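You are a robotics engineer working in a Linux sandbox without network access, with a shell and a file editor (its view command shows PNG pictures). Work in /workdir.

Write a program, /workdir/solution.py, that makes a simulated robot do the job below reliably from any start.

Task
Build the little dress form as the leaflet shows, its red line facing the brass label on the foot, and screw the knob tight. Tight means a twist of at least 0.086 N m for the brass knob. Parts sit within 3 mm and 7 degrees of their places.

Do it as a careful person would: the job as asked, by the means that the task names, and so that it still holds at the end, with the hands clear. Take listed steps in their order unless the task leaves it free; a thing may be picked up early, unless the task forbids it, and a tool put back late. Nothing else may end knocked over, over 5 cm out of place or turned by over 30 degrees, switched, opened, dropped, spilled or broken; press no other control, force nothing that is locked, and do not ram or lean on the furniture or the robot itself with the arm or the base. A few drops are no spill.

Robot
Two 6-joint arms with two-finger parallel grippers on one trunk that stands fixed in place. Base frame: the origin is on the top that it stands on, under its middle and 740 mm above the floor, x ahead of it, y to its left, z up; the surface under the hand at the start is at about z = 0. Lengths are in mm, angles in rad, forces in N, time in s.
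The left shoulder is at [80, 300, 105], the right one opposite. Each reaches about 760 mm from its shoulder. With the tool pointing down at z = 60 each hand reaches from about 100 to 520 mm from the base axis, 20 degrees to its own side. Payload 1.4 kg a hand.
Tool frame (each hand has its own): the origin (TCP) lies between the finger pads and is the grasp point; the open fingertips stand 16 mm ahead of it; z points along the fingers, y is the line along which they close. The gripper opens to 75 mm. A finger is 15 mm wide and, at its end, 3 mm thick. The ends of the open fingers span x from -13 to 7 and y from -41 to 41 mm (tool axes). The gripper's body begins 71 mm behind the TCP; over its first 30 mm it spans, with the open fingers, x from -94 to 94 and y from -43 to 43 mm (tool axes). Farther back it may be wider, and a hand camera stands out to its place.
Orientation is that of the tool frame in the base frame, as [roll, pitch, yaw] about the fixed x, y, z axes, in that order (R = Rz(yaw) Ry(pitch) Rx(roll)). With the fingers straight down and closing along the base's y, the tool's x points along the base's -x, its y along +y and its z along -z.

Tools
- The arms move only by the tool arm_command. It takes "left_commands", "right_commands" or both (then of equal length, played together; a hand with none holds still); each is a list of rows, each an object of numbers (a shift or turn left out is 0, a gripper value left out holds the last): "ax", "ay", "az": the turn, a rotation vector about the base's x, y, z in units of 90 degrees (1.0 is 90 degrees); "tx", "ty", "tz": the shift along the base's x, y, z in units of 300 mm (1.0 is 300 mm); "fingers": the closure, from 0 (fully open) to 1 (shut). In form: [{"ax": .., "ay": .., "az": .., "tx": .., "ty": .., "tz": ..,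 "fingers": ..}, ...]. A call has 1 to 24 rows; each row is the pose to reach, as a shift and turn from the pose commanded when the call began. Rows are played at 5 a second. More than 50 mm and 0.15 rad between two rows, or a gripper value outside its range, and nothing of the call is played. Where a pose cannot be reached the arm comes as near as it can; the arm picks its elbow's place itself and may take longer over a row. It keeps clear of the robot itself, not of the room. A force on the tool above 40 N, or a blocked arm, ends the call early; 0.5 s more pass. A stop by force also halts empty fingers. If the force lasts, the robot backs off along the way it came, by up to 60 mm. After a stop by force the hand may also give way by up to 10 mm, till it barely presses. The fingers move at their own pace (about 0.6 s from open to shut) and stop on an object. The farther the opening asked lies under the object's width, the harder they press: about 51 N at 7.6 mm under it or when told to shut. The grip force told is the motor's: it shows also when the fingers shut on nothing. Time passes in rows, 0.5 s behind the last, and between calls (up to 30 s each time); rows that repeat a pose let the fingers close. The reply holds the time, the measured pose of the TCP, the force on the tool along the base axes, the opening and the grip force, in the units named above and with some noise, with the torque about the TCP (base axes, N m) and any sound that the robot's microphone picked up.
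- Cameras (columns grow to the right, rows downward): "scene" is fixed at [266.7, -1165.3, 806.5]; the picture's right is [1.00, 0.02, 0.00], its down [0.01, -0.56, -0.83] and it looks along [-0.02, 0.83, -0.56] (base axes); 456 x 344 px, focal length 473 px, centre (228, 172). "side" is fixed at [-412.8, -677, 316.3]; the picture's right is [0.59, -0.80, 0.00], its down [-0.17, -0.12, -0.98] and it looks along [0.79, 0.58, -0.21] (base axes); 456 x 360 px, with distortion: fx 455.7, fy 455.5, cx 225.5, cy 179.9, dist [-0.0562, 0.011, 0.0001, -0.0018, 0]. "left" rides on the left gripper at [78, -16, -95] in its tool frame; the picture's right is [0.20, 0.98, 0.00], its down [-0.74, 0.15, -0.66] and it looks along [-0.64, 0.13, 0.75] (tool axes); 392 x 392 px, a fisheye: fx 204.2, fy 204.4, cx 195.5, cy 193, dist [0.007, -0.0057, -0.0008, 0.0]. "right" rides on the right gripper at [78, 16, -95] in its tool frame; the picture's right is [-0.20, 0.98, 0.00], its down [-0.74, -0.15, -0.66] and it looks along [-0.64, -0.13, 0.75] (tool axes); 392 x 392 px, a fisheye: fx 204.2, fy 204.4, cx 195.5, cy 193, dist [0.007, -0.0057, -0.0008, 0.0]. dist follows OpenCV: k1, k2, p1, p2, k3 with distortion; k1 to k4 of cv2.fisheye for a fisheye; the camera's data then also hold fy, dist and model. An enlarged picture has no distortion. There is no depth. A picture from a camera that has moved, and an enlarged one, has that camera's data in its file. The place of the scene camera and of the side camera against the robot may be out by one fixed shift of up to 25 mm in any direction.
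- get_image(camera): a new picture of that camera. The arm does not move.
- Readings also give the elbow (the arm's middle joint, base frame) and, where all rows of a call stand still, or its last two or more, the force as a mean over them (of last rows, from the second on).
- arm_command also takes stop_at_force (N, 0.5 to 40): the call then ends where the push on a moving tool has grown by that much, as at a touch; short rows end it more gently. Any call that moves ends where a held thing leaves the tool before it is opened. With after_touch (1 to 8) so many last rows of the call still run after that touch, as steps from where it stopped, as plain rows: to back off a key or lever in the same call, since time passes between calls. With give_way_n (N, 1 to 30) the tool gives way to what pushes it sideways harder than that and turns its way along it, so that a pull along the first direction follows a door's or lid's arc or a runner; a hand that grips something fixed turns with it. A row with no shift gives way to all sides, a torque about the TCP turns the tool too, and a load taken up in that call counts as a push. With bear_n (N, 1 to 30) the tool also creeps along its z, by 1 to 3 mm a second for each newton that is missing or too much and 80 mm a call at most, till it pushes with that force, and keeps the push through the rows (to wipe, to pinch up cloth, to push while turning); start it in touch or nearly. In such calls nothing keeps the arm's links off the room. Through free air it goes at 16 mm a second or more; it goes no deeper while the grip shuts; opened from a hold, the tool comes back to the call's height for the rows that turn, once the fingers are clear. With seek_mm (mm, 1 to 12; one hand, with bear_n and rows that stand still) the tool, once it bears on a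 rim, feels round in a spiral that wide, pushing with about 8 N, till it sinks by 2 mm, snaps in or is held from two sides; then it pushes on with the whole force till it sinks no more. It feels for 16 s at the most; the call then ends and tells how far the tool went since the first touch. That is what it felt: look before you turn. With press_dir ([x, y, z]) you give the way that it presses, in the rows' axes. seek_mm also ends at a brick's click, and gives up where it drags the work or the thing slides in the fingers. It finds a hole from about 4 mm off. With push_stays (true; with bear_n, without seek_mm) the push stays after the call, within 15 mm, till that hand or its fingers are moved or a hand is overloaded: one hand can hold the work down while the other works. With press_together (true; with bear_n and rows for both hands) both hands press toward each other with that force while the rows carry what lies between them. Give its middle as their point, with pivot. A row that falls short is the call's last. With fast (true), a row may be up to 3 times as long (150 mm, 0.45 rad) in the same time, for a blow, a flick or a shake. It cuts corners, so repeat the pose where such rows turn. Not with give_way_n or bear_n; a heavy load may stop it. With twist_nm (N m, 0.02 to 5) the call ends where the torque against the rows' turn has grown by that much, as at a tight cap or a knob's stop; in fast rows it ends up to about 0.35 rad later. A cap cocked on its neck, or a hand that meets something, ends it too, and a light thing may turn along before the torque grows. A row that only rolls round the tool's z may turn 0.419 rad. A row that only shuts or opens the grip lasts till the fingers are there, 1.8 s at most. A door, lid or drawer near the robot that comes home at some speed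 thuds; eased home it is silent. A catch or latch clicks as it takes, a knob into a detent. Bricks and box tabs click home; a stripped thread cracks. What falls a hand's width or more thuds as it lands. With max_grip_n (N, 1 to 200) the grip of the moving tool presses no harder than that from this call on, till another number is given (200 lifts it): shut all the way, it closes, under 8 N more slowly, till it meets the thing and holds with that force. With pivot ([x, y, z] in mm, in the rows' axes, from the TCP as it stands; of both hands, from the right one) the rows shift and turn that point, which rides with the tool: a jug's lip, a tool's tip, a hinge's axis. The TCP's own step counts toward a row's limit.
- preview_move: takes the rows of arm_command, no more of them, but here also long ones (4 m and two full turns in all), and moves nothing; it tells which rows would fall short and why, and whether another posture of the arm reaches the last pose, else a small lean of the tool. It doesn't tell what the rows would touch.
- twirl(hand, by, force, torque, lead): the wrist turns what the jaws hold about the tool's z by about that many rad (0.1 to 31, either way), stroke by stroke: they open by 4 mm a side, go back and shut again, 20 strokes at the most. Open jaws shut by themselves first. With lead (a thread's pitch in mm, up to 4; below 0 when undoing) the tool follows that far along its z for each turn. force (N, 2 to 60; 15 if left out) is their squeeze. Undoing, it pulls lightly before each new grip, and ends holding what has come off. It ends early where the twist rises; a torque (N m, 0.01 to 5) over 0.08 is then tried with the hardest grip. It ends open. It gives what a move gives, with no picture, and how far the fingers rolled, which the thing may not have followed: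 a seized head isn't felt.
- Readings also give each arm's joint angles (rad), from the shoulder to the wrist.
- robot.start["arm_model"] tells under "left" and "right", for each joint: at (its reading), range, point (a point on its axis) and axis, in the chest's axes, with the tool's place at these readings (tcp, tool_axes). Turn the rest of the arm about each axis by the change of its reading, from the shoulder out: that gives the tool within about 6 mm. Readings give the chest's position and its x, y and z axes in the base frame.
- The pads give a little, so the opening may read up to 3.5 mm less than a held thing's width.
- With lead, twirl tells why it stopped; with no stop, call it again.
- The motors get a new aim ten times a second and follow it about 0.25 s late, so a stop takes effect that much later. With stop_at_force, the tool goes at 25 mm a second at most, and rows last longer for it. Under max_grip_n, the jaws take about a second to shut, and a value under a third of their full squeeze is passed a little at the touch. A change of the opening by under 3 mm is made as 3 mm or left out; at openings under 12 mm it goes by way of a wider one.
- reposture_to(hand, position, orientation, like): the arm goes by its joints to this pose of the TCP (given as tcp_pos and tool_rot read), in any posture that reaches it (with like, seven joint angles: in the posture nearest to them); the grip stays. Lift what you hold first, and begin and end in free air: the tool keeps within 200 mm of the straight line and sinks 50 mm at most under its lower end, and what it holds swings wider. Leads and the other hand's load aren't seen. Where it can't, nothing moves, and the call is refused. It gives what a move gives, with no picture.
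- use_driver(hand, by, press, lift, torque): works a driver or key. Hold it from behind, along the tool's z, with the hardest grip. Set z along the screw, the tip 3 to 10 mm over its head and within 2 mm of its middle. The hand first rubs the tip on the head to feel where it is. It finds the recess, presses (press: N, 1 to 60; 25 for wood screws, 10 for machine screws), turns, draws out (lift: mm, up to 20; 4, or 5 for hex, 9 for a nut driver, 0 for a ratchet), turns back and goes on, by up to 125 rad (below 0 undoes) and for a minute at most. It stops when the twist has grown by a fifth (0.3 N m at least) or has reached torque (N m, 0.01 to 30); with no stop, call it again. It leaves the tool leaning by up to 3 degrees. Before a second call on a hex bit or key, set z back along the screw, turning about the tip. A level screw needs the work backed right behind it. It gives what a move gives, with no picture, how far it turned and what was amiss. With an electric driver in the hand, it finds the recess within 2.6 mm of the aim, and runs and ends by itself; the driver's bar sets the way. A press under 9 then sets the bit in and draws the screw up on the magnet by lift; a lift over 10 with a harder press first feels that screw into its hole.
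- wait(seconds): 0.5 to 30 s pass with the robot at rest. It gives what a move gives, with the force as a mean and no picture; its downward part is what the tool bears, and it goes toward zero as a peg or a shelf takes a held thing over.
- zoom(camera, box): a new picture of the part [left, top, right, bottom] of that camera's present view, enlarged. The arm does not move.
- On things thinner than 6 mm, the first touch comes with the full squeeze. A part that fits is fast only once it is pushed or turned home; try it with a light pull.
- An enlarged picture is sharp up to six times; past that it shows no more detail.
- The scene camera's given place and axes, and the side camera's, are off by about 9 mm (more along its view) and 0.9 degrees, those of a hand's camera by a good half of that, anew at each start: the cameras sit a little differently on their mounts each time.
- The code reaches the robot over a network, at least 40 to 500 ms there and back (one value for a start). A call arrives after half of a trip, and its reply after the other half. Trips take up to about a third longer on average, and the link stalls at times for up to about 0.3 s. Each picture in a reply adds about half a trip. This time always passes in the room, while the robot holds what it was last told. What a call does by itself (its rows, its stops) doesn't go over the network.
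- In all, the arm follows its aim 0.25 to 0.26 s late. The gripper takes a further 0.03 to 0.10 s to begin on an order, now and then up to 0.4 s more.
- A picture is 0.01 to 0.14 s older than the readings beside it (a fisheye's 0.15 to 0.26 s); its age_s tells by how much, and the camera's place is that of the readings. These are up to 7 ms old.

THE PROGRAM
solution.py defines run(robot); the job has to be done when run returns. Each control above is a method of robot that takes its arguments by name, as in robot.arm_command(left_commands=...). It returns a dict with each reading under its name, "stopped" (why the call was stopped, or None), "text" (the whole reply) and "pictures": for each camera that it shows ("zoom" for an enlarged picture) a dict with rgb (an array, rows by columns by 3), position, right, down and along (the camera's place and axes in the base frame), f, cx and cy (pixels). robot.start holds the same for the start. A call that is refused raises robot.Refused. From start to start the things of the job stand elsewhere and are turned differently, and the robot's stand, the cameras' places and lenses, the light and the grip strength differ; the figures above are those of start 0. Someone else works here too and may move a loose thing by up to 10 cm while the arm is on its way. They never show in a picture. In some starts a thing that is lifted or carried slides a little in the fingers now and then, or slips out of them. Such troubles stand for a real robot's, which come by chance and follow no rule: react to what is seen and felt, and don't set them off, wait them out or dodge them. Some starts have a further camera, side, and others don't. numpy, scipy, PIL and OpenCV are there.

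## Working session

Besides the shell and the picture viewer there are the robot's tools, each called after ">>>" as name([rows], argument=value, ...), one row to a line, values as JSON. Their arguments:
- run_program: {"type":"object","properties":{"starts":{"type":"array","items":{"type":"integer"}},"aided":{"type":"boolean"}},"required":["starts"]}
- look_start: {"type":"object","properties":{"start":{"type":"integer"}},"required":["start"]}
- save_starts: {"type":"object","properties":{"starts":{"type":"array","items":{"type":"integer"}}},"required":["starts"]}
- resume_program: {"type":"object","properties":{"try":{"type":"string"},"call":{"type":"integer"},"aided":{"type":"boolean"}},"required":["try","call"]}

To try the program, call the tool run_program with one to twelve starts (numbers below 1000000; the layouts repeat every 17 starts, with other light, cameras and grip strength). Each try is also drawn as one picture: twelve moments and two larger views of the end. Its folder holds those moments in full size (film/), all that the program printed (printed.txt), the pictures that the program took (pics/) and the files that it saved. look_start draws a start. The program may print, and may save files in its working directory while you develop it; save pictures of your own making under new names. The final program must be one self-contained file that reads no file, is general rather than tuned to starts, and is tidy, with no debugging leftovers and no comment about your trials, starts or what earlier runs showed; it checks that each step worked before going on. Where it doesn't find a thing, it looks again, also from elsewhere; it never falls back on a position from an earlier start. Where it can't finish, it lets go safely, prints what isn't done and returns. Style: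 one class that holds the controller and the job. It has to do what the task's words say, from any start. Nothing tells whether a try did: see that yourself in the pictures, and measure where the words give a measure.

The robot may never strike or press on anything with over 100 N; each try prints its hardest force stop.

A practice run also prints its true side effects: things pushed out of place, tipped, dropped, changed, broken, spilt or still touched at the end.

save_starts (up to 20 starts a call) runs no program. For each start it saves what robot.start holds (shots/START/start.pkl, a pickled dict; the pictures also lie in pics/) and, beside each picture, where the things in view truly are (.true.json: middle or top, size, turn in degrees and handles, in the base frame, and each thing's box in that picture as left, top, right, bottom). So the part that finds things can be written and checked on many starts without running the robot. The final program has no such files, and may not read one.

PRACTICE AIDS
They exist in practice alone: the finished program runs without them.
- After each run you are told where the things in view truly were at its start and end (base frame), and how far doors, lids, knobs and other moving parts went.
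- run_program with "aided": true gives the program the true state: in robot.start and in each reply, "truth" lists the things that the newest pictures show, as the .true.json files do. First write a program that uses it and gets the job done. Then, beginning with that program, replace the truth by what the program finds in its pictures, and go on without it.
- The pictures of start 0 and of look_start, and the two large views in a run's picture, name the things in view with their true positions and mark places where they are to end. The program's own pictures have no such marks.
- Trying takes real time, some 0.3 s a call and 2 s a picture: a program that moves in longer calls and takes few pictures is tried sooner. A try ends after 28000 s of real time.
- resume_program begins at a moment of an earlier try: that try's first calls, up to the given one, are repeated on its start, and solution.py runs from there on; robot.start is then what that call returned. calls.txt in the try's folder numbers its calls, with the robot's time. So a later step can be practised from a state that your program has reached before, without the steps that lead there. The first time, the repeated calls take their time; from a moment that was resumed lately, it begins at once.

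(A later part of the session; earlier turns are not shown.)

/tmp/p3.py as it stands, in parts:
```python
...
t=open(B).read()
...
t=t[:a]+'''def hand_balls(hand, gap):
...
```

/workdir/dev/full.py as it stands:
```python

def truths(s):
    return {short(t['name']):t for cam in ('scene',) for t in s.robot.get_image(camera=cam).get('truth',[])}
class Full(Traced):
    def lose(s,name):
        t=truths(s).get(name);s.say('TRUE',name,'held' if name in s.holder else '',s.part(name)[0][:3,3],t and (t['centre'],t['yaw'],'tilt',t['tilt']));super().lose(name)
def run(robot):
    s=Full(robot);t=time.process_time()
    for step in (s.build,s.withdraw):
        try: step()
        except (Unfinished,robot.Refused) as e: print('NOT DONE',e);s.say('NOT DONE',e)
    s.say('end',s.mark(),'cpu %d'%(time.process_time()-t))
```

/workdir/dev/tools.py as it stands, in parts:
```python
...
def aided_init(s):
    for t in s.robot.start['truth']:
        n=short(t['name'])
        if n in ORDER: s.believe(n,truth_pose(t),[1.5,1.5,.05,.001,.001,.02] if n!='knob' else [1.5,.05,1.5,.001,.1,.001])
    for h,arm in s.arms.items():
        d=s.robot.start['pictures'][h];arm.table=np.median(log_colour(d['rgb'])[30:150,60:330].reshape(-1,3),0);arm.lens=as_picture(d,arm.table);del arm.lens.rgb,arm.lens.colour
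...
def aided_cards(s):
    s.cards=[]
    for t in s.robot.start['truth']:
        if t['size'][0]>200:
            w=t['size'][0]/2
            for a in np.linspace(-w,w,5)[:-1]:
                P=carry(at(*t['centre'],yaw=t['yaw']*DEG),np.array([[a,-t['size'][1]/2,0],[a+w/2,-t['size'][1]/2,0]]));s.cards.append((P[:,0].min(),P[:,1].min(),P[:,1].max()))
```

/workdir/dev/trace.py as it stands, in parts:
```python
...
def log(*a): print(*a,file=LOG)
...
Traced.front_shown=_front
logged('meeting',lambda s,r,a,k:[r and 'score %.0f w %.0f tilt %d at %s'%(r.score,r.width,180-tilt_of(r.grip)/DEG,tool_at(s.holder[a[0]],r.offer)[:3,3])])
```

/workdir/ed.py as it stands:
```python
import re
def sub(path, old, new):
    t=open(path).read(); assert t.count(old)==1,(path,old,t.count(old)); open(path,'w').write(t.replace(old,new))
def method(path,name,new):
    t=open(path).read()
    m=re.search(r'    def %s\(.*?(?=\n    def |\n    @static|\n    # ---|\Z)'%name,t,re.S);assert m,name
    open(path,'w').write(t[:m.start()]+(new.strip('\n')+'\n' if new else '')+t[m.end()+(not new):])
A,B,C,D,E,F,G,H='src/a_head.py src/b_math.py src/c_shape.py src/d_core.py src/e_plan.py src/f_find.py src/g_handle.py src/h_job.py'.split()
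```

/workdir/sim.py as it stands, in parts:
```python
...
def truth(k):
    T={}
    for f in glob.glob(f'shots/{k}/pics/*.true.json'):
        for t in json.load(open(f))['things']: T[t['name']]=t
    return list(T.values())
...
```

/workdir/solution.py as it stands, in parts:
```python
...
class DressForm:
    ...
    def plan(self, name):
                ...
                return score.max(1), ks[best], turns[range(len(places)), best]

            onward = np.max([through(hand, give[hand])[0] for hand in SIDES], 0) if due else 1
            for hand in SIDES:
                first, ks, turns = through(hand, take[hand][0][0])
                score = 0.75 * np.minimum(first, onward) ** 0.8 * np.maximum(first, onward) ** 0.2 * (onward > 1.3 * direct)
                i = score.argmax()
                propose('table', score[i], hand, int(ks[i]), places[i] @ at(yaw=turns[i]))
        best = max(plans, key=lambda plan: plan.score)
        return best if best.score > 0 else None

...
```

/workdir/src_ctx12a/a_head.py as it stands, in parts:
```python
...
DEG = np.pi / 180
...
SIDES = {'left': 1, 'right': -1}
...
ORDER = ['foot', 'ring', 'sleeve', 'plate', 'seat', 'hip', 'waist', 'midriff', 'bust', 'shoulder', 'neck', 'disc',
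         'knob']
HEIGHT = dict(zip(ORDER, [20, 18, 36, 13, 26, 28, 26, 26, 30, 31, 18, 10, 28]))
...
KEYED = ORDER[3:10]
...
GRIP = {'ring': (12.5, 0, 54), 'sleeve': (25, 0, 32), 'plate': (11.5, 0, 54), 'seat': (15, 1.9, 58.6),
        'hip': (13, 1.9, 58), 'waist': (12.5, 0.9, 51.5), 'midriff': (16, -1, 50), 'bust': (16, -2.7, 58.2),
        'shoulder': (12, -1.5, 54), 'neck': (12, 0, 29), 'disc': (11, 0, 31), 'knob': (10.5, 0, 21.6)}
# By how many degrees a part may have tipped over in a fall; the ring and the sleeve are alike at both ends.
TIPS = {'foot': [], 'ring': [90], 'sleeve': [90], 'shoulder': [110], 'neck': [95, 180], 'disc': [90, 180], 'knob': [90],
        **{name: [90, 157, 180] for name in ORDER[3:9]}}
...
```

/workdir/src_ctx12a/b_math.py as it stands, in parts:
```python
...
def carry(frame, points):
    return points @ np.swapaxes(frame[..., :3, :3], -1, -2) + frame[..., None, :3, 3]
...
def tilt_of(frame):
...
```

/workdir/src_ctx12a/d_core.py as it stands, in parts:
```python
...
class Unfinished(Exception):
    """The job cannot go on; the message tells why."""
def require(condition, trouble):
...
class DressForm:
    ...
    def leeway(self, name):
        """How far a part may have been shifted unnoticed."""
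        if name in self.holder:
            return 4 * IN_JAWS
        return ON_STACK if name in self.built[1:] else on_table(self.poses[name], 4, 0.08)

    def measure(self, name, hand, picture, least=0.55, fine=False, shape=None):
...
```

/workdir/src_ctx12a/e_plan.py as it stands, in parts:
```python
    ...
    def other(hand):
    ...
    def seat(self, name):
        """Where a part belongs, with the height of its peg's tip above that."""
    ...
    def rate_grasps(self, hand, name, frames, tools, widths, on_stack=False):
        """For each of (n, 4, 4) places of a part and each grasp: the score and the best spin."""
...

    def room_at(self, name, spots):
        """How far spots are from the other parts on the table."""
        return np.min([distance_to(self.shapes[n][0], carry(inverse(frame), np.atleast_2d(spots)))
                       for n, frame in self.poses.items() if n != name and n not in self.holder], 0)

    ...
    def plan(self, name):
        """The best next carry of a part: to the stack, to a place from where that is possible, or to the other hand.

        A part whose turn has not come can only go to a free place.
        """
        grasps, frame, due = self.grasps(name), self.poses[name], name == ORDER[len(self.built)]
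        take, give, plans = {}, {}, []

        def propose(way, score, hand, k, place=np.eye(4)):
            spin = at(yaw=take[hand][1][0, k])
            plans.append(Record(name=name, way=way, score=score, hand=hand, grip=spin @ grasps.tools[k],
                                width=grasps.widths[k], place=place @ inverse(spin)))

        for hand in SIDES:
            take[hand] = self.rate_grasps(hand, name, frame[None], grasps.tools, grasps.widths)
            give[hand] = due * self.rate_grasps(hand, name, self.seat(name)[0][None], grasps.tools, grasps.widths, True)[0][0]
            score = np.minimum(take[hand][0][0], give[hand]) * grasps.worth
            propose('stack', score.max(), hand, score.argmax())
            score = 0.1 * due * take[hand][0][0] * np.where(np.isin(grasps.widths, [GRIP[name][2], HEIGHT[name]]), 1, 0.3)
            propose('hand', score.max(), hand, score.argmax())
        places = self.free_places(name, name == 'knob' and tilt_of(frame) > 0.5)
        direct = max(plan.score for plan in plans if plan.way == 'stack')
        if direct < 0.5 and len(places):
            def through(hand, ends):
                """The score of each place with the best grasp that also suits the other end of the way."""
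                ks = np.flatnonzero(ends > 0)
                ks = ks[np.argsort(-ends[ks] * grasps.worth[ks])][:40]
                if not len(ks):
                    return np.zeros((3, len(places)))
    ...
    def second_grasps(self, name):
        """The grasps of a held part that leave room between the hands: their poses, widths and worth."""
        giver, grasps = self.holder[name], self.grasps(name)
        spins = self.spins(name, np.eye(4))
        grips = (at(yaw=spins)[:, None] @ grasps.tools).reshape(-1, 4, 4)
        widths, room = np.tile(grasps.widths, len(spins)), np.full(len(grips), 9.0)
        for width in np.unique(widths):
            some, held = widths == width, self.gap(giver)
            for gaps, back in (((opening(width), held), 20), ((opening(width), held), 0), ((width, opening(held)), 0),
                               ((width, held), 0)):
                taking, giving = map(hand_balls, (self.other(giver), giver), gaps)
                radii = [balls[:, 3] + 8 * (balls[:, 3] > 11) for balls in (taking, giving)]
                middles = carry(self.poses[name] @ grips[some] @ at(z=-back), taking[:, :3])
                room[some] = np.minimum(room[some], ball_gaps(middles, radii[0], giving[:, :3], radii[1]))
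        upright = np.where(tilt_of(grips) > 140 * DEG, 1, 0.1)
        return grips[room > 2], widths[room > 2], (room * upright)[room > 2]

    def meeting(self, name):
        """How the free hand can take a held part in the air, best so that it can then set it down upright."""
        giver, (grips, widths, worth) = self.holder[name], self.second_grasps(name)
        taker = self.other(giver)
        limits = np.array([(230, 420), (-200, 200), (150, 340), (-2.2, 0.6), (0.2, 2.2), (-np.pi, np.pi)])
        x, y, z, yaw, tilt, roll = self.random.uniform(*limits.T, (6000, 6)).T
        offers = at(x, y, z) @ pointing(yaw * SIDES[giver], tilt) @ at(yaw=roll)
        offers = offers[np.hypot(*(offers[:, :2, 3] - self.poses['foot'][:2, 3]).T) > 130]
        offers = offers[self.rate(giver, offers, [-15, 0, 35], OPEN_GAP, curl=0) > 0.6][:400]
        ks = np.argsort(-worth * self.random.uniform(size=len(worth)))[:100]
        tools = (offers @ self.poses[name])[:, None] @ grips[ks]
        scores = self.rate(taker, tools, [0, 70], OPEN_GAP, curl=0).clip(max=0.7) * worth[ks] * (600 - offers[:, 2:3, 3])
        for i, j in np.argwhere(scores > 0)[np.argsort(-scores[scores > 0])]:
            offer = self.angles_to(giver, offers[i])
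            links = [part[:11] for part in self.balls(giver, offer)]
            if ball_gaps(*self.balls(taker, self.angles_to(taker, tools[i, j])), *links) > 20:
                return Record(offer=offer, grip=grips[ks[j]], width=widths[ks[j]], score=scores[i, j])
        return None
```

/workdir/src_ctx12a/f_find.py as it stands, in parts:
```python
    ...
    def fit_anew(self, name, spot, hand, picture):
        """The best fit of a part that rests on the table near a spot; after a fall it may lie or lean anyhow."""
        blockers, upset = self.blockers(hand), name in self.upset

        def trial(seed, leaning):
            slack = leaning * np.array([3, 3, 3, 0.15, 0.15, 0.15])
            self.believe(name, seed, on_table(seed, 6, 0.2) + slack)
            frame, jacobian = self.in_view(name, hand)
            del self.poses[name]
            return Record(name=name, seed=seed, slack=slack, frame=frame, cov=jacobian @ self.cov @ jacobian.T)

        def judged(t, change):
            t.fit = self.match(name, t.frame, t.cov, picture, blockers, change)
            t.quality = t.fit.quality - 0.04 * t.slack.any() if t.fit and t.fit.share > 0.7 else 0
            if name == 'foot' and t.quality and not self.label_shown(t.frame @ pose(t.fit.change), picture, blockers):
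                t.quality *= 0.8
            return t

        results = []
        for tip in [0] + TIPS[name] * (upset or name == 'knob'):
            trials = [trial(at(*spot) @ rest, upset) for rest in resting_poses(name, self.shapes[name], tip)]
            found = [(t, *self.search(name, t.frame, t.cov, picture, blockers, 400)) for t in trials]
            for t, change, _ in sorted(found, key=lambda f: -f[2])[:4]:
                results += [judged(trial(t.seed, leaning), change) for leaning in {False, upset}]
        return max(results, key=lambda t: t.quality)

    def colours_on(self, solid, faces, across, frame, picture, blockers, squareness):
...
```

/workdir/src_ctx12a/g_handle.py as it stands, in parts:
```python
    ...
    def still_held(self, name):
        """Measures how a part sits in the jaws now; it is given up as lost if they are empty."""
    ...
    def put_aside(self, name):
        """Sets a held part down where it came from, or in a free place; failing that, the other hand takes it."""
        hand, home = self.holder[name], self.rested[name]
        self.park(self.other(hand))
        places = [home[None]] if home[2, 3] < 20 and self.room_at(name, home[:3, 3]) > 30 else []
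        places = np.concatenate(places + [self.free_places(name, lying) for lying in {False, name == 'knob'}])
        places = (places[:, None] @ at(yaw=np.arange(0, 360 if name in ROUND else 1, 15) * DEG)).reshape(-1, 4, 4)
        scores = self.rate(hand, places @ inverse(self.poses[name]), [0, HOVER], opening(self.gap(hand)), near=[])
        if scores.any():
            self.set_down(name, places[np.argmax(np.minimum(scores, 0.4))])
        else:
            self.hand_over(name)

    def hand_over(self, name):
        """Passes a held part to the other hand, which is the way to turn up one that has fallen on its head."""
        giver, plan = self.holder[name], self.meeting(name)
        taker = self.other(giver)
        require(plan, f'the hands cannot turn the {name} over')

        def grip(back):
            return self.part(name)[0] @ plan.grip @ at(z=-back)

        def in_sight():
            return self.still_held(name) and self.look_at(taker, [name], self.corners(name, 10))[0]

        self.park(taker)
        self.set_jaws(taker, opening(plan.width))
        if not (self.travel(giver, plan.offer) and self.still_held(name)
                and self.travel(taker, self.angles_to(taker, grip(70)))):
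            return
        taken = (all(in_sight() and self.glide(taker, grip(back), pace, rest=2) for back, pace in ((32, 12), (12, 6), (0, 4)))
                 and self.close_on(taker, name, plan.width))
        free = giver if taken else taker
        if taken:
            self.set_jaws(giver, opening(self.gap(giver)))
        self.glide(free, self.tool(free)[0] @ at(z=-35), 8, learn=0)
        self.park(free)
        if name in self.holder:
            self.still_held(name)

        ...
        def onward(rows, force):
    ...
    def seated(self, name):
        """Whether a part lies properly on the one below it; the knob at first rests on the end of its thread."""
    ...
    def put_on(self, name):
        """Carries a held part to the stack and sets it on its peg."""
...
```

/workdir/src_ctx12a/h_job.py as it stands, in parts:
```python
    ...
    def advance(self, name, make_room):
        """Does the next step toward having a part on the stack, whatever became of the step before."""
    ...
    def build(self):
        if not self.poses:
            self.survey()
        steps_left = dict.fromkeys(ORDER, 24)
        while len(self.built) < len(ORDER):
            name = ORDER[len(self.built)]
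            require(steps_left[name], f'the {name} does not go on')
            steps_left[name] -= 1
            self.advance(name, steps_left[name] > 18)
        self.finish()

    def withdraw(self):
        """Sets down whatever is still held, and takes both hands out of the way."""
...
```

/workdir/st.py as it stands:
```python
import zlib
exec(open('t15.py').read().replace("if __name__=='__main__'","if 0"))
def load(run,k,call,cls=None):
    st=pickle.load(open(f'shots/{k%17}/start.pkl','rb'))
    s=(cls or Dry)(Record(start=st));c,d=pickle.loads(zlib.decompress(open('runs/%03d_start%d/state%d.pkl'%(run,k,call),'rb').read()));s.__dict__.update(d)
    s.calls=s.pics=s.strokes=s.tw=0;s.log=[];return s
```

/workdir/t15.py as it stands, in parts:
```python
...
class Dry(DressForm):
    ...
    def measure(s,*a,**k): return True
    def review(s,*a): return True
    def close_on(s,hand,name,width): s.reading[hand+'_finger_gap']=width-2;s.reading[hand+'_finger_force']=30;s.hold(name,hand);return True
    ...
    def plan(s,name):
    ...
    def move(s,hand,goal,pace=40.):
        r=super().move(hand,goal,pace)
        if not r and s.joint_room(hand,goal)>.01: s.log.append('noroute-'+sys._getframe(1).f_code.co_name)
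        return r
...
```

View /workdir/v/a.png

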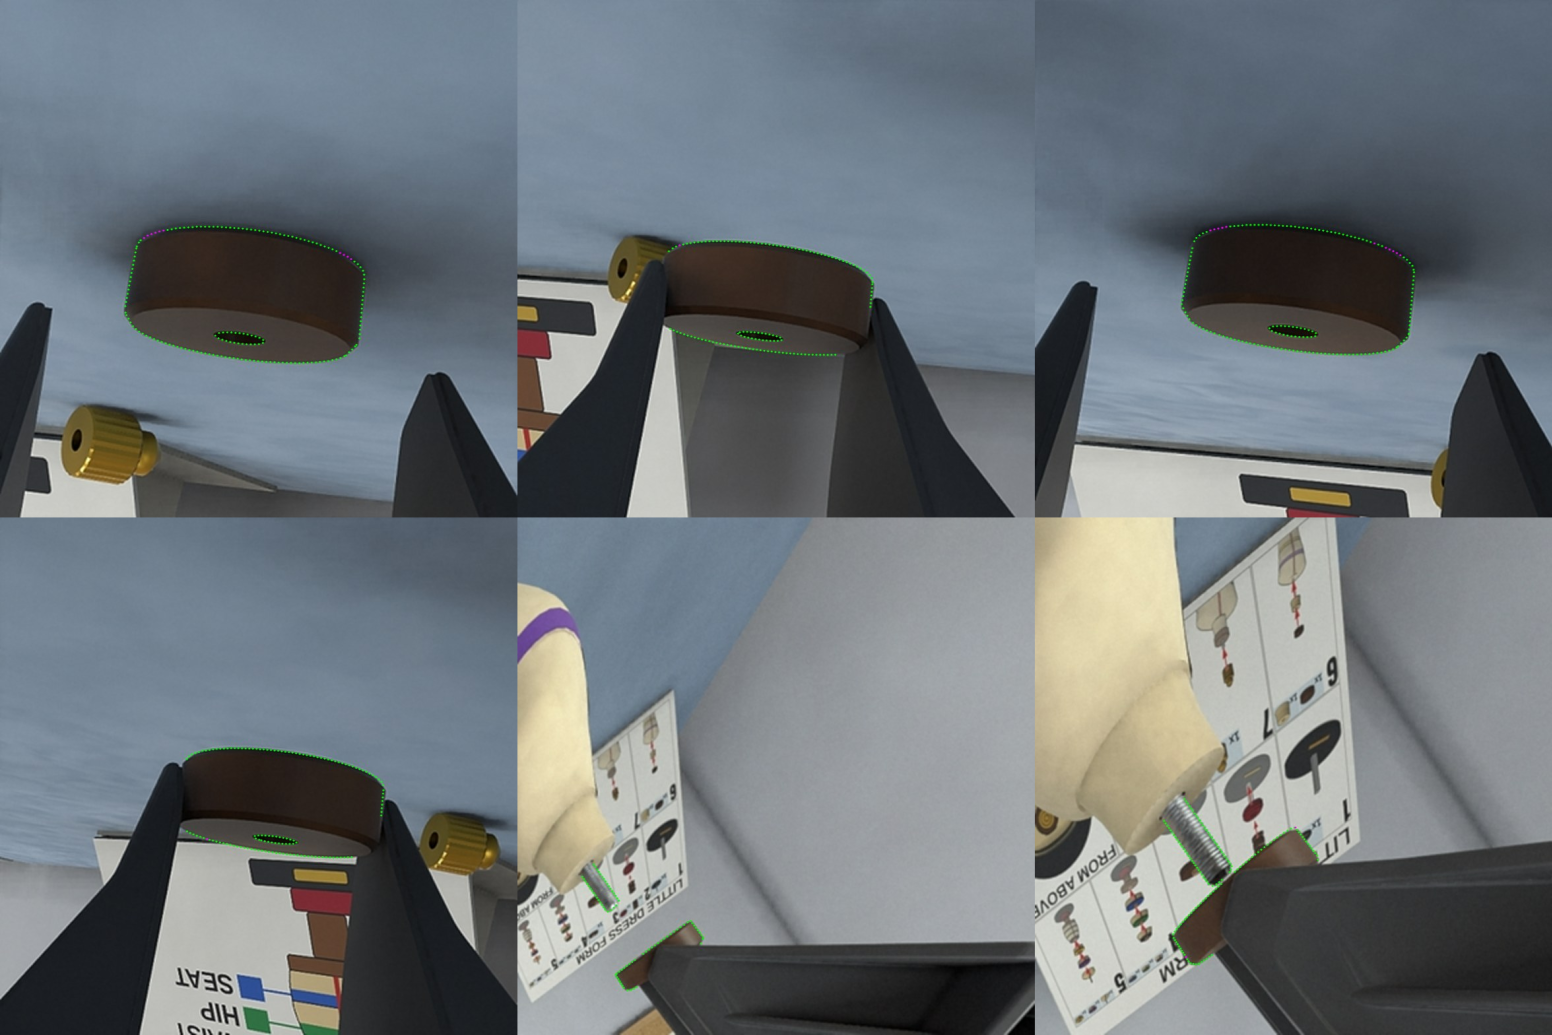

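```bash
cd /workdir; cat > e20.py <<'E'
from ed import *
sub(A,'''the ring and the sleeve are alike at both ends.
TIPS = {'foot': [], 'ring': [90], 'sleeve': [90], 'shoulder': [110], 'neck': [95, 180], 'disc': [90, 180], 'knob': [90],''',
'''the ring, sleeve and disc are alike at both ends.
TIPS = {'foot': [], 'ring': [90], 'sleeve': [90], 'shoulder': [110], 'neck': [95, 180], 'disc': [90], 'knob': [90],''')
sub(F,'''        return max(results, key=lambda t: t.quality)
''','''        # On its head a keyed part has only an outline to match, which an upright one matches as well.
        return max(results, key=lambda t: t.quality + 0.1 * (name in KEYED and tilt_of(t.seed) < 0.1))
''')
sub(G,'''        places = [home[None]] if home[2, 3] < 20 and self.room_at(name, home[:3, 3]) > 30 else []
''','''        lowest = carry(home, np.vstack([solid.points for solid in self.shapes[name]]))[:, 2].min()
        places = [home[None]] if lowest < 8 and self.room_at(name, home[:3, 3]) > 30 else []
''')
sub(G,'''        """Passes a held part to the other hand, which is the way to turn up one that has fallen on its head."""''',
'''        """Passes a held part to the other hand, for a grip that it cannot be given on the table."""''')
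sub(G,'''        require(plan, f'the hands cannot turn the {name} over')''','''        require(plan, f'the {name} cannot be passed to the other hand')''')
sub(G,'''        if name in self.holder:
            self.still_held(name)

    # ---''','''        if name in self.holder and self.still_held(name) and taken and plan.onward:
            self.put_on(name)

    # ---''')
sub(E,'''        for hand in SIDES:
            take[hand] = self.rate_grasps(hand, name, frame[None], grasps.tools, grasps.widths)
            give[hand] = due * self.rate_grasps(hand, name, self.seat(name)[0][None], grasps.tools, grasps.widths, True)[0][0]
            score = np.minimum(take[hand][0][0], give[hand]) * grasps.worth
            propose('stack', score.max(), hand, score.argmax())
            score = 0.1 * due * take[hand][0][0] * np.where(np.isin(grasps.widths, [GRIP[name][2], HEIGHT[name]]), 1, 0.3)
            propose('hand', score.max(), hand, score.argmax())
''','''        for hand in SIDES:
            take[hand] = self.rate_grasps(hand, name, frame[None], grasps.tools, grasps.widths)
            score = np.minimum(take[hand][0][0], give[hand]) * grasps.worth
            propose('stack', score.max(), hand, score.argmax())
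            score = take[hand][0][0] * np.where(np.isin(grasps.widths, [GRIP[name][2], HEIGHT[name]]), 1, 0.3)
            propose('hand', due * (0.03 + 0.07 * give[self.other(hand)].max()) * score.max(), hand, score.argmax())
''')
sub(E,'''        take, give, plans = {}, {}, []
''','''        take, give, plans = {}, {hand: self.rate_placing(hand, name) for hand in SIDES}, []
''')
sub(E,'''    def room_at(self''','''    def rate_placing(self, hand, name):
        """The score of each grasp for setting a part on the stack; none is of use before its turn."""
        grasps = self.grasps(name)
        if name != ORDER[len(self.built)]:
            return 0 * grasps.worth
        return self.rate_grasps(hand, name, self.seat(name)[0][None], grasps.tools, grasps.widths, True)[0][0]

    def room_at(self''')
sub(E,'''        """The grasps of a held part that leave room between the hands: their poses, widths and worth."""''',
'''        """The grasps of a held part that leave room between the hands.

        Those that suit the stack are worth most, and next those with which it can be set down upright.
        """''')
sub(E,'''        upright = np.where(tilt_of(grips) > 140 * DEG, 1, 0.1)
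        return grips[room > 2], widths[room > 2], (room * upright)[room > 2]
''','''        onward = np.tile(self.rate_placing(self.other(giver), name) * grasps.worth, len(spins))
        worth = room * np.maximum(4 * onward, np.where(tilt_of(grips) > 140 * DEG, 1, 0.1))
        return grips[room > 2], widths[room > 2], worth[room > 2], onward[room > 2] > 0.1
''')
sub(E,'''        """How the free hand can take a held part in the air, best so that it can then set it down upright."""
        giver, (grips, widths, worth) = ''','''        """Where and how the free hand can best take a held part in the air, or None."""
        giver, (grips, widths, worth, onward) = ''')
sub(E,'width=widths[ks[j]], score=scores[i, j])','width=widths[ks[j]], onward=onward[ks[j]])')
sub(H,'''        steps_left = dict.fromkeys(ORDER, 24)
        while len(self.built) < len(ORDER):
            name = ORDER[len(self.built)]
            require(steps_left[name], f'the {name} does not go on')
            steps_left[name] -= 1
            self.advance(name, steps_left[name] > 18)
''','''        steps = dict.fromkeys(ORDER, 0)
        while len(self.built) < len(ORDER):
            name = ORDER[len(self.built)]
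            steps[name] += 1
            require(steps[name] < 30, f'the {name} does not go on')
            if steps[name] % 7 == 0 and name in self.poses and name not in self.holder and not self.seated(name):
                self.lose(name)  # what keeps failing may not lie as it is thought to
            self.advance(name, steps[name] < 6)
''')
E
PYTHONPATH=. python e20.py; sed -i "s/'score %.0f w %.0f tilt %d at %s'%(r.score,/'onward %d w %.0f tilt %d at %s'%(r.onward,/" dev/trace.py; sed -i 's/    def review(s,\*a): return True/    def review(s,*a): return True\n    def lose(s,n): s.log.append("LOSE")/' t15.py; ./mk dev/tools.py dev/trace.py dev/full.py
cat > t39.py <<'E'
exec(open('st.py').read())
C=[(3,128,173,-21,3),(3,207,282,-10,9),(5,494,-7,22,-1),(5,482,15,-2,11),(6,194,220,33,-13),(8,446,-26,2,-6),(10,44,170,-24,14)]
for k,x,y,*sh in C[int(sys.argv[1])::2]:
    st=pickle.load(open(f'shots/{k}/start.pkl','rb'));st['truth']=truth(k)
    s=Dry(Record(start=st));aided_init(s);aided_cards(s);s.wall=680;s.calls=s.pics=s.strokes=s.tw=0;s.log=[]
    for a,d in zip(s.arms.values(),sh): a.errors[6:9]=d,-3,-max(d,0)/4
    s.poses['foot'][:2,3]=x,y;s.built=ORDER[:9]
    for n in s.built[1:]: s.poses[n]=s.seat(n)[0]
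    try: s.build();s.withdraw()
    except Unfinished as e: s.log.append('NOT DONE '+str(e))
    print(k,x,y,sh,' '.join(s.log),flush=True)
E
export OMP_NUM_THREADS=1; python t39.py 0 > a.txt 2>&1 & python t39.py 1 > b.txt 2>&1; wait; cat a.txt b.txt | sed 's/ insp//g; s/noroute-/nr-/g' | cut -c1-260
```

```text
3 128 173 [-21, 3] shor>:0.43 shor:0.52 NOWATCH neclH:0.10 neclH:0.10 LOSE neclH:0.10 neclH:0.10 neclH:0.10 neclH:0.10 neclH:0.10 neclH:0.10 neclH:0.10 LOSE neclH:0.10 NOT DONE the neck does not go on
5 494 -7 [22, -1] shor>:0.42 shor:0.49 necrH:0.10 dislH:0.10 knor:0.65 l19 l19
6 194 220 [33, -13] disl>:0.63 shor:0.42 NOWATCH neclH:0.10 neclH:0.10 LOSE neclH:0.10 neclH:0.10 neclH:0.10 neclH:0.10 neclH:0.10 neclH:0.10 neclH:0.10 LOSE neclH:0.10 NOT DONE the neck does not go on
10 44 170 [-24, 14] shor>:0.31 shor:0.34 NOWATCH neclH:0.08 neclH:0.08 LOSE neclH:0.08 neclH:0.08 neclH:0.08 neclH:0.08 neclH:0.08 neclH:0.08 neclH:0.08 LOSE neclH:0.08 NOT DONE the neck does not go on
3 207 282 [-10, 9] shor>:0.43 shol:0.52 nec:0.00 NOT DONE neither hand can bring the neck to the stack
5 482 15 [-2, 11] shor>:0.52 shol:0.65 necrH:0.10 disrH:0.10 knor:0.64 l19 l19
8 446 -26 [2, -6] shol>:0.43 shor:0.52 necl>:0.14 necr:0.12 disl>:0.18 disr:0.17 knol:0.98 l19 l19
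```

```bash
cd /workdir; cat > t38.py <<'E'
exec(open('st.py').read())
np.set_printoptions(precision=2,suppress=True,linewidth=200)
class D2(Dry):
    def meeting(s,name):
        g,w,worth,on=s.second_grasps(name);h=s.holder[name];tl=180-tilt_of(s.grasps(name).tools)/DEG
        print(h,'tilt %d'%(180-tilt_of(s.poses[name])/DEG),len(g),on.sum(),{x:np.round(tl[s.rate_placing(x,name)>0]).astype(int).tolist() for x in SIDES})
        r=super().meeting(name);print(r and r.onward);return r
    def put_on(s,name):
        super().put_on(name);print('put_on',name,s.holder)
    def lose(s,n): raise Unfinished('x')
for k,x,y,*sh in [(3,128,173,-21,3),(6,194,220,33,-13)]:
    st=pickle.load(open(f'shots/{k}/start.pkl','rb'));st['truth']=truth(k)
    s=D2(Record(start=st));aided_init(s);aided_cards(s);s.wall=680;s.calls=s.pics=s.strokes=s.tw=0;s.log=[]
    for a,d in zip(s.arms.values(),sh): a.errors[6:9]=d,-3,-max(d,0)/4
    s.poses['foot'][:2,3]=x,y;s.built=ORDER[:10]
    for n in s.built[1:]: s.poses[n]=s.seat(n)[0]
    try: s.build();s.withdraw()
    except Unfinished as e: s.log.append('NOT DONE '+str(e))
    print(k,x,y,sh,' '.join(s.log),flush=True)
E
python t38.py | cut -c1-300
```

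```text
left tilt 26 310 0 {'left': [], 'right': [48, 51, 54, 57, 60, 63, 66, 69, 72, 75, 78, 81, 84, 87, 90, 93, 96, 99, 102, 105, 108, 111, 114]}
False
right tilt 177 328 0 {'left': [], 'right': [48, 51, 54, 57, 60, 63, 66, 69, 72, 75, 78, 81, 84, 87, 90, 93, 96, 99, 102, 105, 108, 111, 114]}
False
left tilt 23 304 0 {'left': [], 'right': [48, 51, 54, 57, 60, 63, 66, 69, 72, 75, 78, 81, 84, 87, 90, 93, 96, 99, 102, 105, 108, 111, 114]}
False
right tilt 177 328 0 {'left': [], 'right': [48, 51, 54, 57, 60, 63, 66, 69, 72, 75, 78, 81, 84, 87, 90, 93, 96, 99, 102, 105, 108, 111, 114]}
False
3 128 173 [-21, 3] neclH:0.10 neclH:0.10 NOT DONE x
left tilt 5 306 0 {'left': [51, 54], 'right': [57, 60, 63, 66, 69, 72, 75, 78, 81, 84, 87, 90, 93, 96, 99, 102, 105, 108, 111, 114, 117]}
False
right tilt 116 256 8 {'left': [51, 54], 'right': [57, 60, 63, 66, 69, 72, 75, 78, 81, 84, 87, 90, 93, 96, 99, 102, 105, 108, 111, 114, 117]}
False
left tilt 23 304 0 {'left': [51, 54], 'right': [57, 60, 63, 66, 69, 72, 75, 78, 81, 84, 87, 90, 93, 96, 99, 102, 105, 108, 111, 114, 117]}
False
right tilt 117 256 8 {'left': [51, 54], 'right': [57, 60, 63, 66, 69, 72, 75, 78, 81, 84, 87, 90, 93, 96, 99, 102, 105, 108, 111, 114, 117]}
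False
left tilt 23 304 0 {'left': [51, 54], 'right': [57, 60, 63, 66, 69, 72, 75, 78, 81, 84, 87, 90, 93, 96, 99, 102, 105, 108, 111, 114, 117]}
False
right tilt 174 338 6 {'left': [51, 54], 'right': [57, 60, 63, 66, 69, 72, 75, 78, 81, 84, 87, 90, 93, 96, 99, 102, 105, 108, 111, 114, 117]}
True
put_on neck {}
left tilt 14 495 6 {'left': [51, 54], 'right': [57, 60, 63, 66, 69, 72, 75, 78, 81, 84, 87, 90, 93, 96, 99, 102, 105, 108, 111, 114, 117]}
True
put_on disc {}
put_on knob {}
6 194 220 [33, -13] disl>:0.63 neclH:0.10 neclH:0.10 neclH:0.10 dislH:0.10 NOWATCH knol>:0.35 knor:0.94 NOWATCH insp r19 insp r19 insp
```

```bash
cd /workdir; cat mkr; cat dev/r1.py; grep "plan neck" runs/061_start73/log.txt | cut -c1-100; C=$(grep "plan neck" runs/061_start73/log.txt | head -1 | grep -o "#[0-9]*" | tr -d '#'); ./mkr 61 73 $C dev/tools.py dev/trace.py dev/full.py; sed -i "s/best = max(plans, key=lambda plan: plan.score)/best = max(plans, key=lambda plan: plan.score * (100 if plan.way == 'hand' and name in ('neck', 'disc') else 1))/" solution.py; grep -c "100 if plan.way" solution.py; echo $C
```

```text
#!/bin/bash
# mkr RUN START CALL files...
d=$(printf 'runs/%03d_start%s' $1 $2); c=$3; shift 3
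./mk "$@"; echo "STATE='$(base64 -w0 $d/state$c.pkl)'" >> solution.py
def run(robot):
    s=Full(robot);n=len(s.built)
    for name in list(s.holder): s.still_held(name)
    try:
        if s.holder and RESUME_PUT: s.put_on(*s.holder)
        for _ in range(12):
            if len(s.built)<=n: s.advance(ORDER[len(s.built)],True)
    except (Unfinished,robot.Refused) as e: print('NOT DONE',e);s.say('NOT DONE',e)
    s.say('end',s.mark())
RESUME_PUT=True
   974 plan neck #696 [280.42 -71.5   -0.05] right tilt 48 w 29 score 0.13 stack False
1
696
```

```bash
cd /workdir && ls && wc -l src/*.py && ls runs 2>/dev/null | tail -5; cat mk mkr lg
```

```text
D.pkl
a.txt
a0.py
b.txt
ba0.py
ba1.py
c0.pkl
c1.pkl
cand.npy
depth.pkl
dev
dry
e1.py
e11.py
e12.py
e13.py
e14.py
e15.py
e16.py
e17.py
e18.py
e19.py
e2.py
e20.py
ed.py
errs.pkl
ev29
fixk.py
geo.pkl
h0.py
k1.py
k2.py
k3.py
k4.py
k5.py
k6.py
k7.py
k8.py
k9.py
kin.pkl
kin.py
kin2.py
kin3.py
kin4.pkl
kin4.py
kin5.py
kin6.py
lg
lines.pkl
log.txt
maps.py
mk
mkr
mont.py
off.py
paint.pkl
pcol.py
pics
qs.py
res.pkl
runs
sh.py
shots
show.py
sim.py
solution.py
src
src_ctx11a
src_ctx12a
src_ctx7
src_ctx8
src_ctx9
st.py
start0
t1.py
t10.py
t11.py
t12.py
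t13.py
t14.py
t15.py
t16.py
t17.py
t18.py
t19.py
t2.py
t20.py
t21.py
t22.py
t23.py
t24.py
t25.py
t26.py
t27.py
t28.py
t29.py
t3.py
t30.py
t31.npy
t31.py
t32.py
t33.py
t34.py
t35.py
t36.py
t37.py
t38.py
t39.py
t4.py
t40.py
t41.py
t5.py
t6.py
t7.py
t8.py
t9.py
tab.py
util.py
v
views.pkl
   133 src/a_head.py
   156 src/b_math.py
   240 src/c_shape.py
   382 src/d_core.py
   341 src/e_plan.py
   234 src/f_find.py
   318 src/g_handle.py
   178 src/h_job.py
    10 src/z_run.py
  1992 total
061_start86
062_start87
062_start88
062_start92
062_start96
#!/bin/bash
cat src/[a-z]_*.py "$@" > solution.py
#!/bin/bash
# mkr RUN START CALL files...
d=$(printf 'runs/%03d_start%s' $1 $2); c=$3; shift 3
./mk "$@"; echo "STATE='$(base64 -w0 $d/state$c.pkl)'" >> solution.py
#!/bin/bash
# lg RUN START [pattern]
grep -v '^ *p[0-9]' $(printf 'runs/%03d_start%s' $1 $2)/log.txt | grep -E "${3:-.}" | cut -c1-${W:-125}
```

>>> resume_program(try="061_start73", call=696, aided=true)

```text
start 73: the program ran to its end; ended at 2267 s after 913 calls; force stops 0; side effects: none; picture: runs/063_start73/film.png
truly, at the start (base frame, mm): iron foot middle [440.0, -38.0, 42.0], turned -46.0 degrees; felt ring middle [194.0, -282.0, 9.0], turned -102.0 degrees; turned sleeve middle [135.0, 182.0, 18.0], turned -23.0 degrees; oval plate middle [159.0, -116.0, 11.0], turned -134.0 degrees; seat section middle [299.0, 393.0, 18.0], turned 83.0 degrees; hip section middle [601.0, -390.0, 19.0], turned -168.0 degrees; waist section middle [445.0, 163.0, 18.0], turned -65.0 degrees; midriff section middle [429.0, -223.0, 18.0], turned 180.0 degrees; bust section middle [330.0, 254.0, 20.0], turned -43.0 degrees; shoulder section middle [244.0, 116.0, 36.0], turned -145.0 degrees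; neck section middle [279.0, -73.0, 9.0], turned -85.0 degrees; neck disc middle [332.0, 134.0, 5.0], turned 148.0 degrees; brass knob middle [481.0, -310.0, 11.0], turned 143.0 degrees; leaflet middle [649.0, 311.0, 133.0], turned -91.0 degrees; figure card middle [654.0, -206.0, 120.0], turned -91.0 degrees
truly, at the end (base frame, mm): iron foot middle [440.0, -38.0, 42.0], turned -46.0 degrees; felt ring middle [441.0, -38.0, 29.0], turned 32.0 degrees; turned sleeve middle [440.0, -37.0, 56.0], turned -49.0 degrees; oval plate middle [440.0, -37.0, 85.0], turned -46.0 degrees; seat section middle [442.0, -36.0, 104.0], turned -44.0 degrees; hip section middle [442.0, -36.0, 131.0], turned -47.0 degrees; waist section middle [442.0, -36.0, 158.0], turned -47.0 degrees; midriff section middle [440.0, -37.0, 184.0], turned -46.0 degrees; bust section middle [439.0, -38.0, 212.0], turned -46.0 degrees; shoulder section middle [440.0, -37.0, 258.0], turned -46.0 degrees; neck section middle [442.0, -36.0, 262.0], turned 65.0 degrees; neck disc middle [441.0, -37.0, 276.0], turned 178.0 degrees; brass knob middle [441.0, -36.0, 295.0], turned -179.0 degrees
```

```bash
cd /workdir && ./lg 63 73 | tail -70
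```

```text
  1940   gap 20.9 27.2
  1953   knob_gap 2.14 [442.06 -36.83 282.98] [-0.02 -1.71 13.8 ]
  1956   stroke 5 5 3 1 7 0 7 9 6 F [-1.1, -1.6, -0.7]
  1959   knob_gap 1.92 [440.49 -36.72 282.66] [ 2.33 -0.27 12.17]
  1960   knob_gap 1.69 [441.45 -38.05 282.64] [-1.48  2.23  8.4 ]
  1962   knob_gap 1.73 [442.1  -37.73 282.66] [-0.53  1.05 14.27]
  1965   gap 21.3 27.5
  1977   knob_gap 1.91 [442.05 -36.83 282.88] [-0.27 -1.08 11.  ]
  1980   stroke 4 2 3 3 5 3 6 6 8 F [-1.3, -1.2, -0.4]
  1983   knob_gap 1.72 [440.91 -36.5  282.58] [ 2.2  -1.08 11.02]
  1985   knob_gap 1.45 [441.66 -37.65 282.52] [-2.41  2.51 12.17]
  1986   knob_gap 1.53 [441.91 -37.19 282.57] [-1.74 -1.02 13.44]
  1987   knob_gap 1.57 [442.14 -36.57 282.46] [ 1.06 -0.65 14.03]
  1990   gap 21.3 27.2
  2003   knob_gap 1.81 [442.12 -36.41 282.67] [ 0.12 -0.5  10.  ]
  2006   stroke 6 3 6 9 1 4 5 2 2 F [-0.9, -1.8, 0.2]
  2009   knob_gap 1.48 [440.57 -36.2  282.26] [ 3.21 -0.09 10.08]
  2010   knob_gap 1.28 [441.41 -37.29 282.25] [-1.43  1.21 12.02]
  2012   knob_gap 1.32 [441.57 -36.81 282.27] [-1.16 -0.   11.54]
  2014   gap 21.3 27.4
  2028   knob_gap 1.39 [441.75 -36.43 282.32] [-0.81 -1.84 13.87]
  2031   stroke 1 1 4 7 1 5 3 4 5 F [-0.1, -2.3, 0.0]
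  2034   knob_gap 1.18 [440.51 -36.47 282.12] [ 3.7  -0.66 13.12]
  2035   knob_gap 1.08 [441.5  -36.9  282.07] [-1.54  0.78 10.23]
  2036   knob_gap 0.70 [441.69 -37.41 281.76] [-0.52  0.19 16.73]
  2038   knob_gap 1.00 [441.77 -37.06 282.08] [-0.32 -0.56 13.74]
  2041   gap 20.9 27.2
  2054   knob_gap 1.07 [441.76 -36.53 282.19] [-1.21 -2.16 11.31]
  2057   stroke 5 5 3 5 6 5 6 7 6 F [-0.7, -1.4, -0.1]
  2060   knob_gap 0.95 [440.85 -36.24 281.9 ] [ 1.57 -0.16 11.01]
  2061   knob_gap 0.79 [441.67 -37.28 281.9 ] [-1.15  1.04 11.05]
  2062   knob_gap 0.86 [441.55 -36.73 281.89] [-1.09 -0.91 11.21]
  2065   gap 21.3 26.8
  2078   knob_gap 0.44 [441.6  -36.62 281.45] [-0.18 -1.57 14.65]
  2081   stroke 5 8 6 7 4 5 4 4 4 F [-1.0, -1.5, -0.8]
  2084   knob_gap 0.66 [440.42 -36.4  281.5 ] [ 4.23 -1.71 12.69]
  2086   knob_gap 0.51 [441.27 -37.48 281.53] [-2.14 -0.25  9.74]
  2087   knob_gap 0.58 [442.16 -36.48 281.39] [-1.28 -0.28 18.64]
  2088   knob_gap 0.57 [441.87 -36.45 281.36] [ 1.88 -0.06 11.2 ]
  2090   knob_gap 0.50 [441.08 -37.37 281.53] [ 1.22  2.44 11.05]
  2091   knob_gap 0.61 [441.79 -37.44 281.65] [-1.67  1.08 11.68]
  2092   knob_gap 0.56 [441.91 -37.69 281.7 ] [ 0.77 -0.5  15.93]
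  2095   gap 20.9 27.4
  2108   knob_gap 0.60 [441.73 -36.58 281.81] [ 0.11 -2.25  7.62]
  2111   stroke 3 5 4 4 6 6 6 2 5 F [-0.8, -0.7, 0.1]
  2114   knob_gap 0.37 [440.3  -36.43 281.45] [ 2.09 -0.65  8.18]
  2115   knob_gap 0.19 [441.47 -37.03 281.4 ] [-2.34  0.89 11.72]
  2116   knob_gap 0.28 [441.77 -36.72 281.36] [-1.13  0.59 12.96]
  2120   gap 21.3 25.1
  2133   knob_gap 0.24 [441.65 -36.48 281.28] [ 0.11 -2.75 12.92]
  2136   stroke 2 3 5 3 5 4 5 4 3 F [-0.9, -2.0, 0.2]
  2139   knob_gap 0.13 [440.32 -36.43 281.1 ] [ 3.45 -1.23 10.78]
  2140   knob_gap -0.07 [441.41 -37.28 281.03] [-1.51  1.86 12.96]
  2141   knob_gap 0.03 [441.65 -37.16 281.18] [-0.8   0.6  14.69]
  2144   gap 20.9 26.7
  2158   knob_gap 0.25 [441.58 -36.04 281.37] [-0.28 -3.78  9.46]
  2161   stroke 0 5 2 7 13 13 14 12 20 F [0.4, -1.7, -0.3]
  2164   knob_gap 0.08 [440.14 -35.79 281.08] [ 3.14 -1.18  7.24]
  2166   knob_gap -0.07 [441.18 -36.46 281.05] [-0.75  0.91 11.51]
  2168   gap 21.3 26.0
  2171   stroke 17 F [2.0, 0.4, 0.4]
  2173   knob_gap -0.02 [441.08 -36.43 281.02] [-1.68 -1.07  9.91]
  2210  inspect twists [ -5.4  -7.   -9.5 -11.8 -14.  -16.3 -18.3] [-0.12 -0.54] max 0.8 knob 227 true [-0.77  0.46] max 0.9 
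  2216  knob_gap 0.07 [442.8  -35.05 281.2 ] [-31.28  17.93  48.86]
  2218  rock left #1582
  2218   knob_gap -0.01 [441.57 -35.93 281.07] [ 1.14  0.55 14.74]
  2222   gap 20.9 13.5
  2249  arrive left [-5.95 -2.92  2.47]
  2264  inspect twists [-0.2  1.8 -0.3 -0.4 -0.2 -0.5  0. ] [-0.08  0.91] max 0.9 knob 227 true [-0.72  2.69] max 2.8 yaws [0
  2267 end #1609 cpu 73
```

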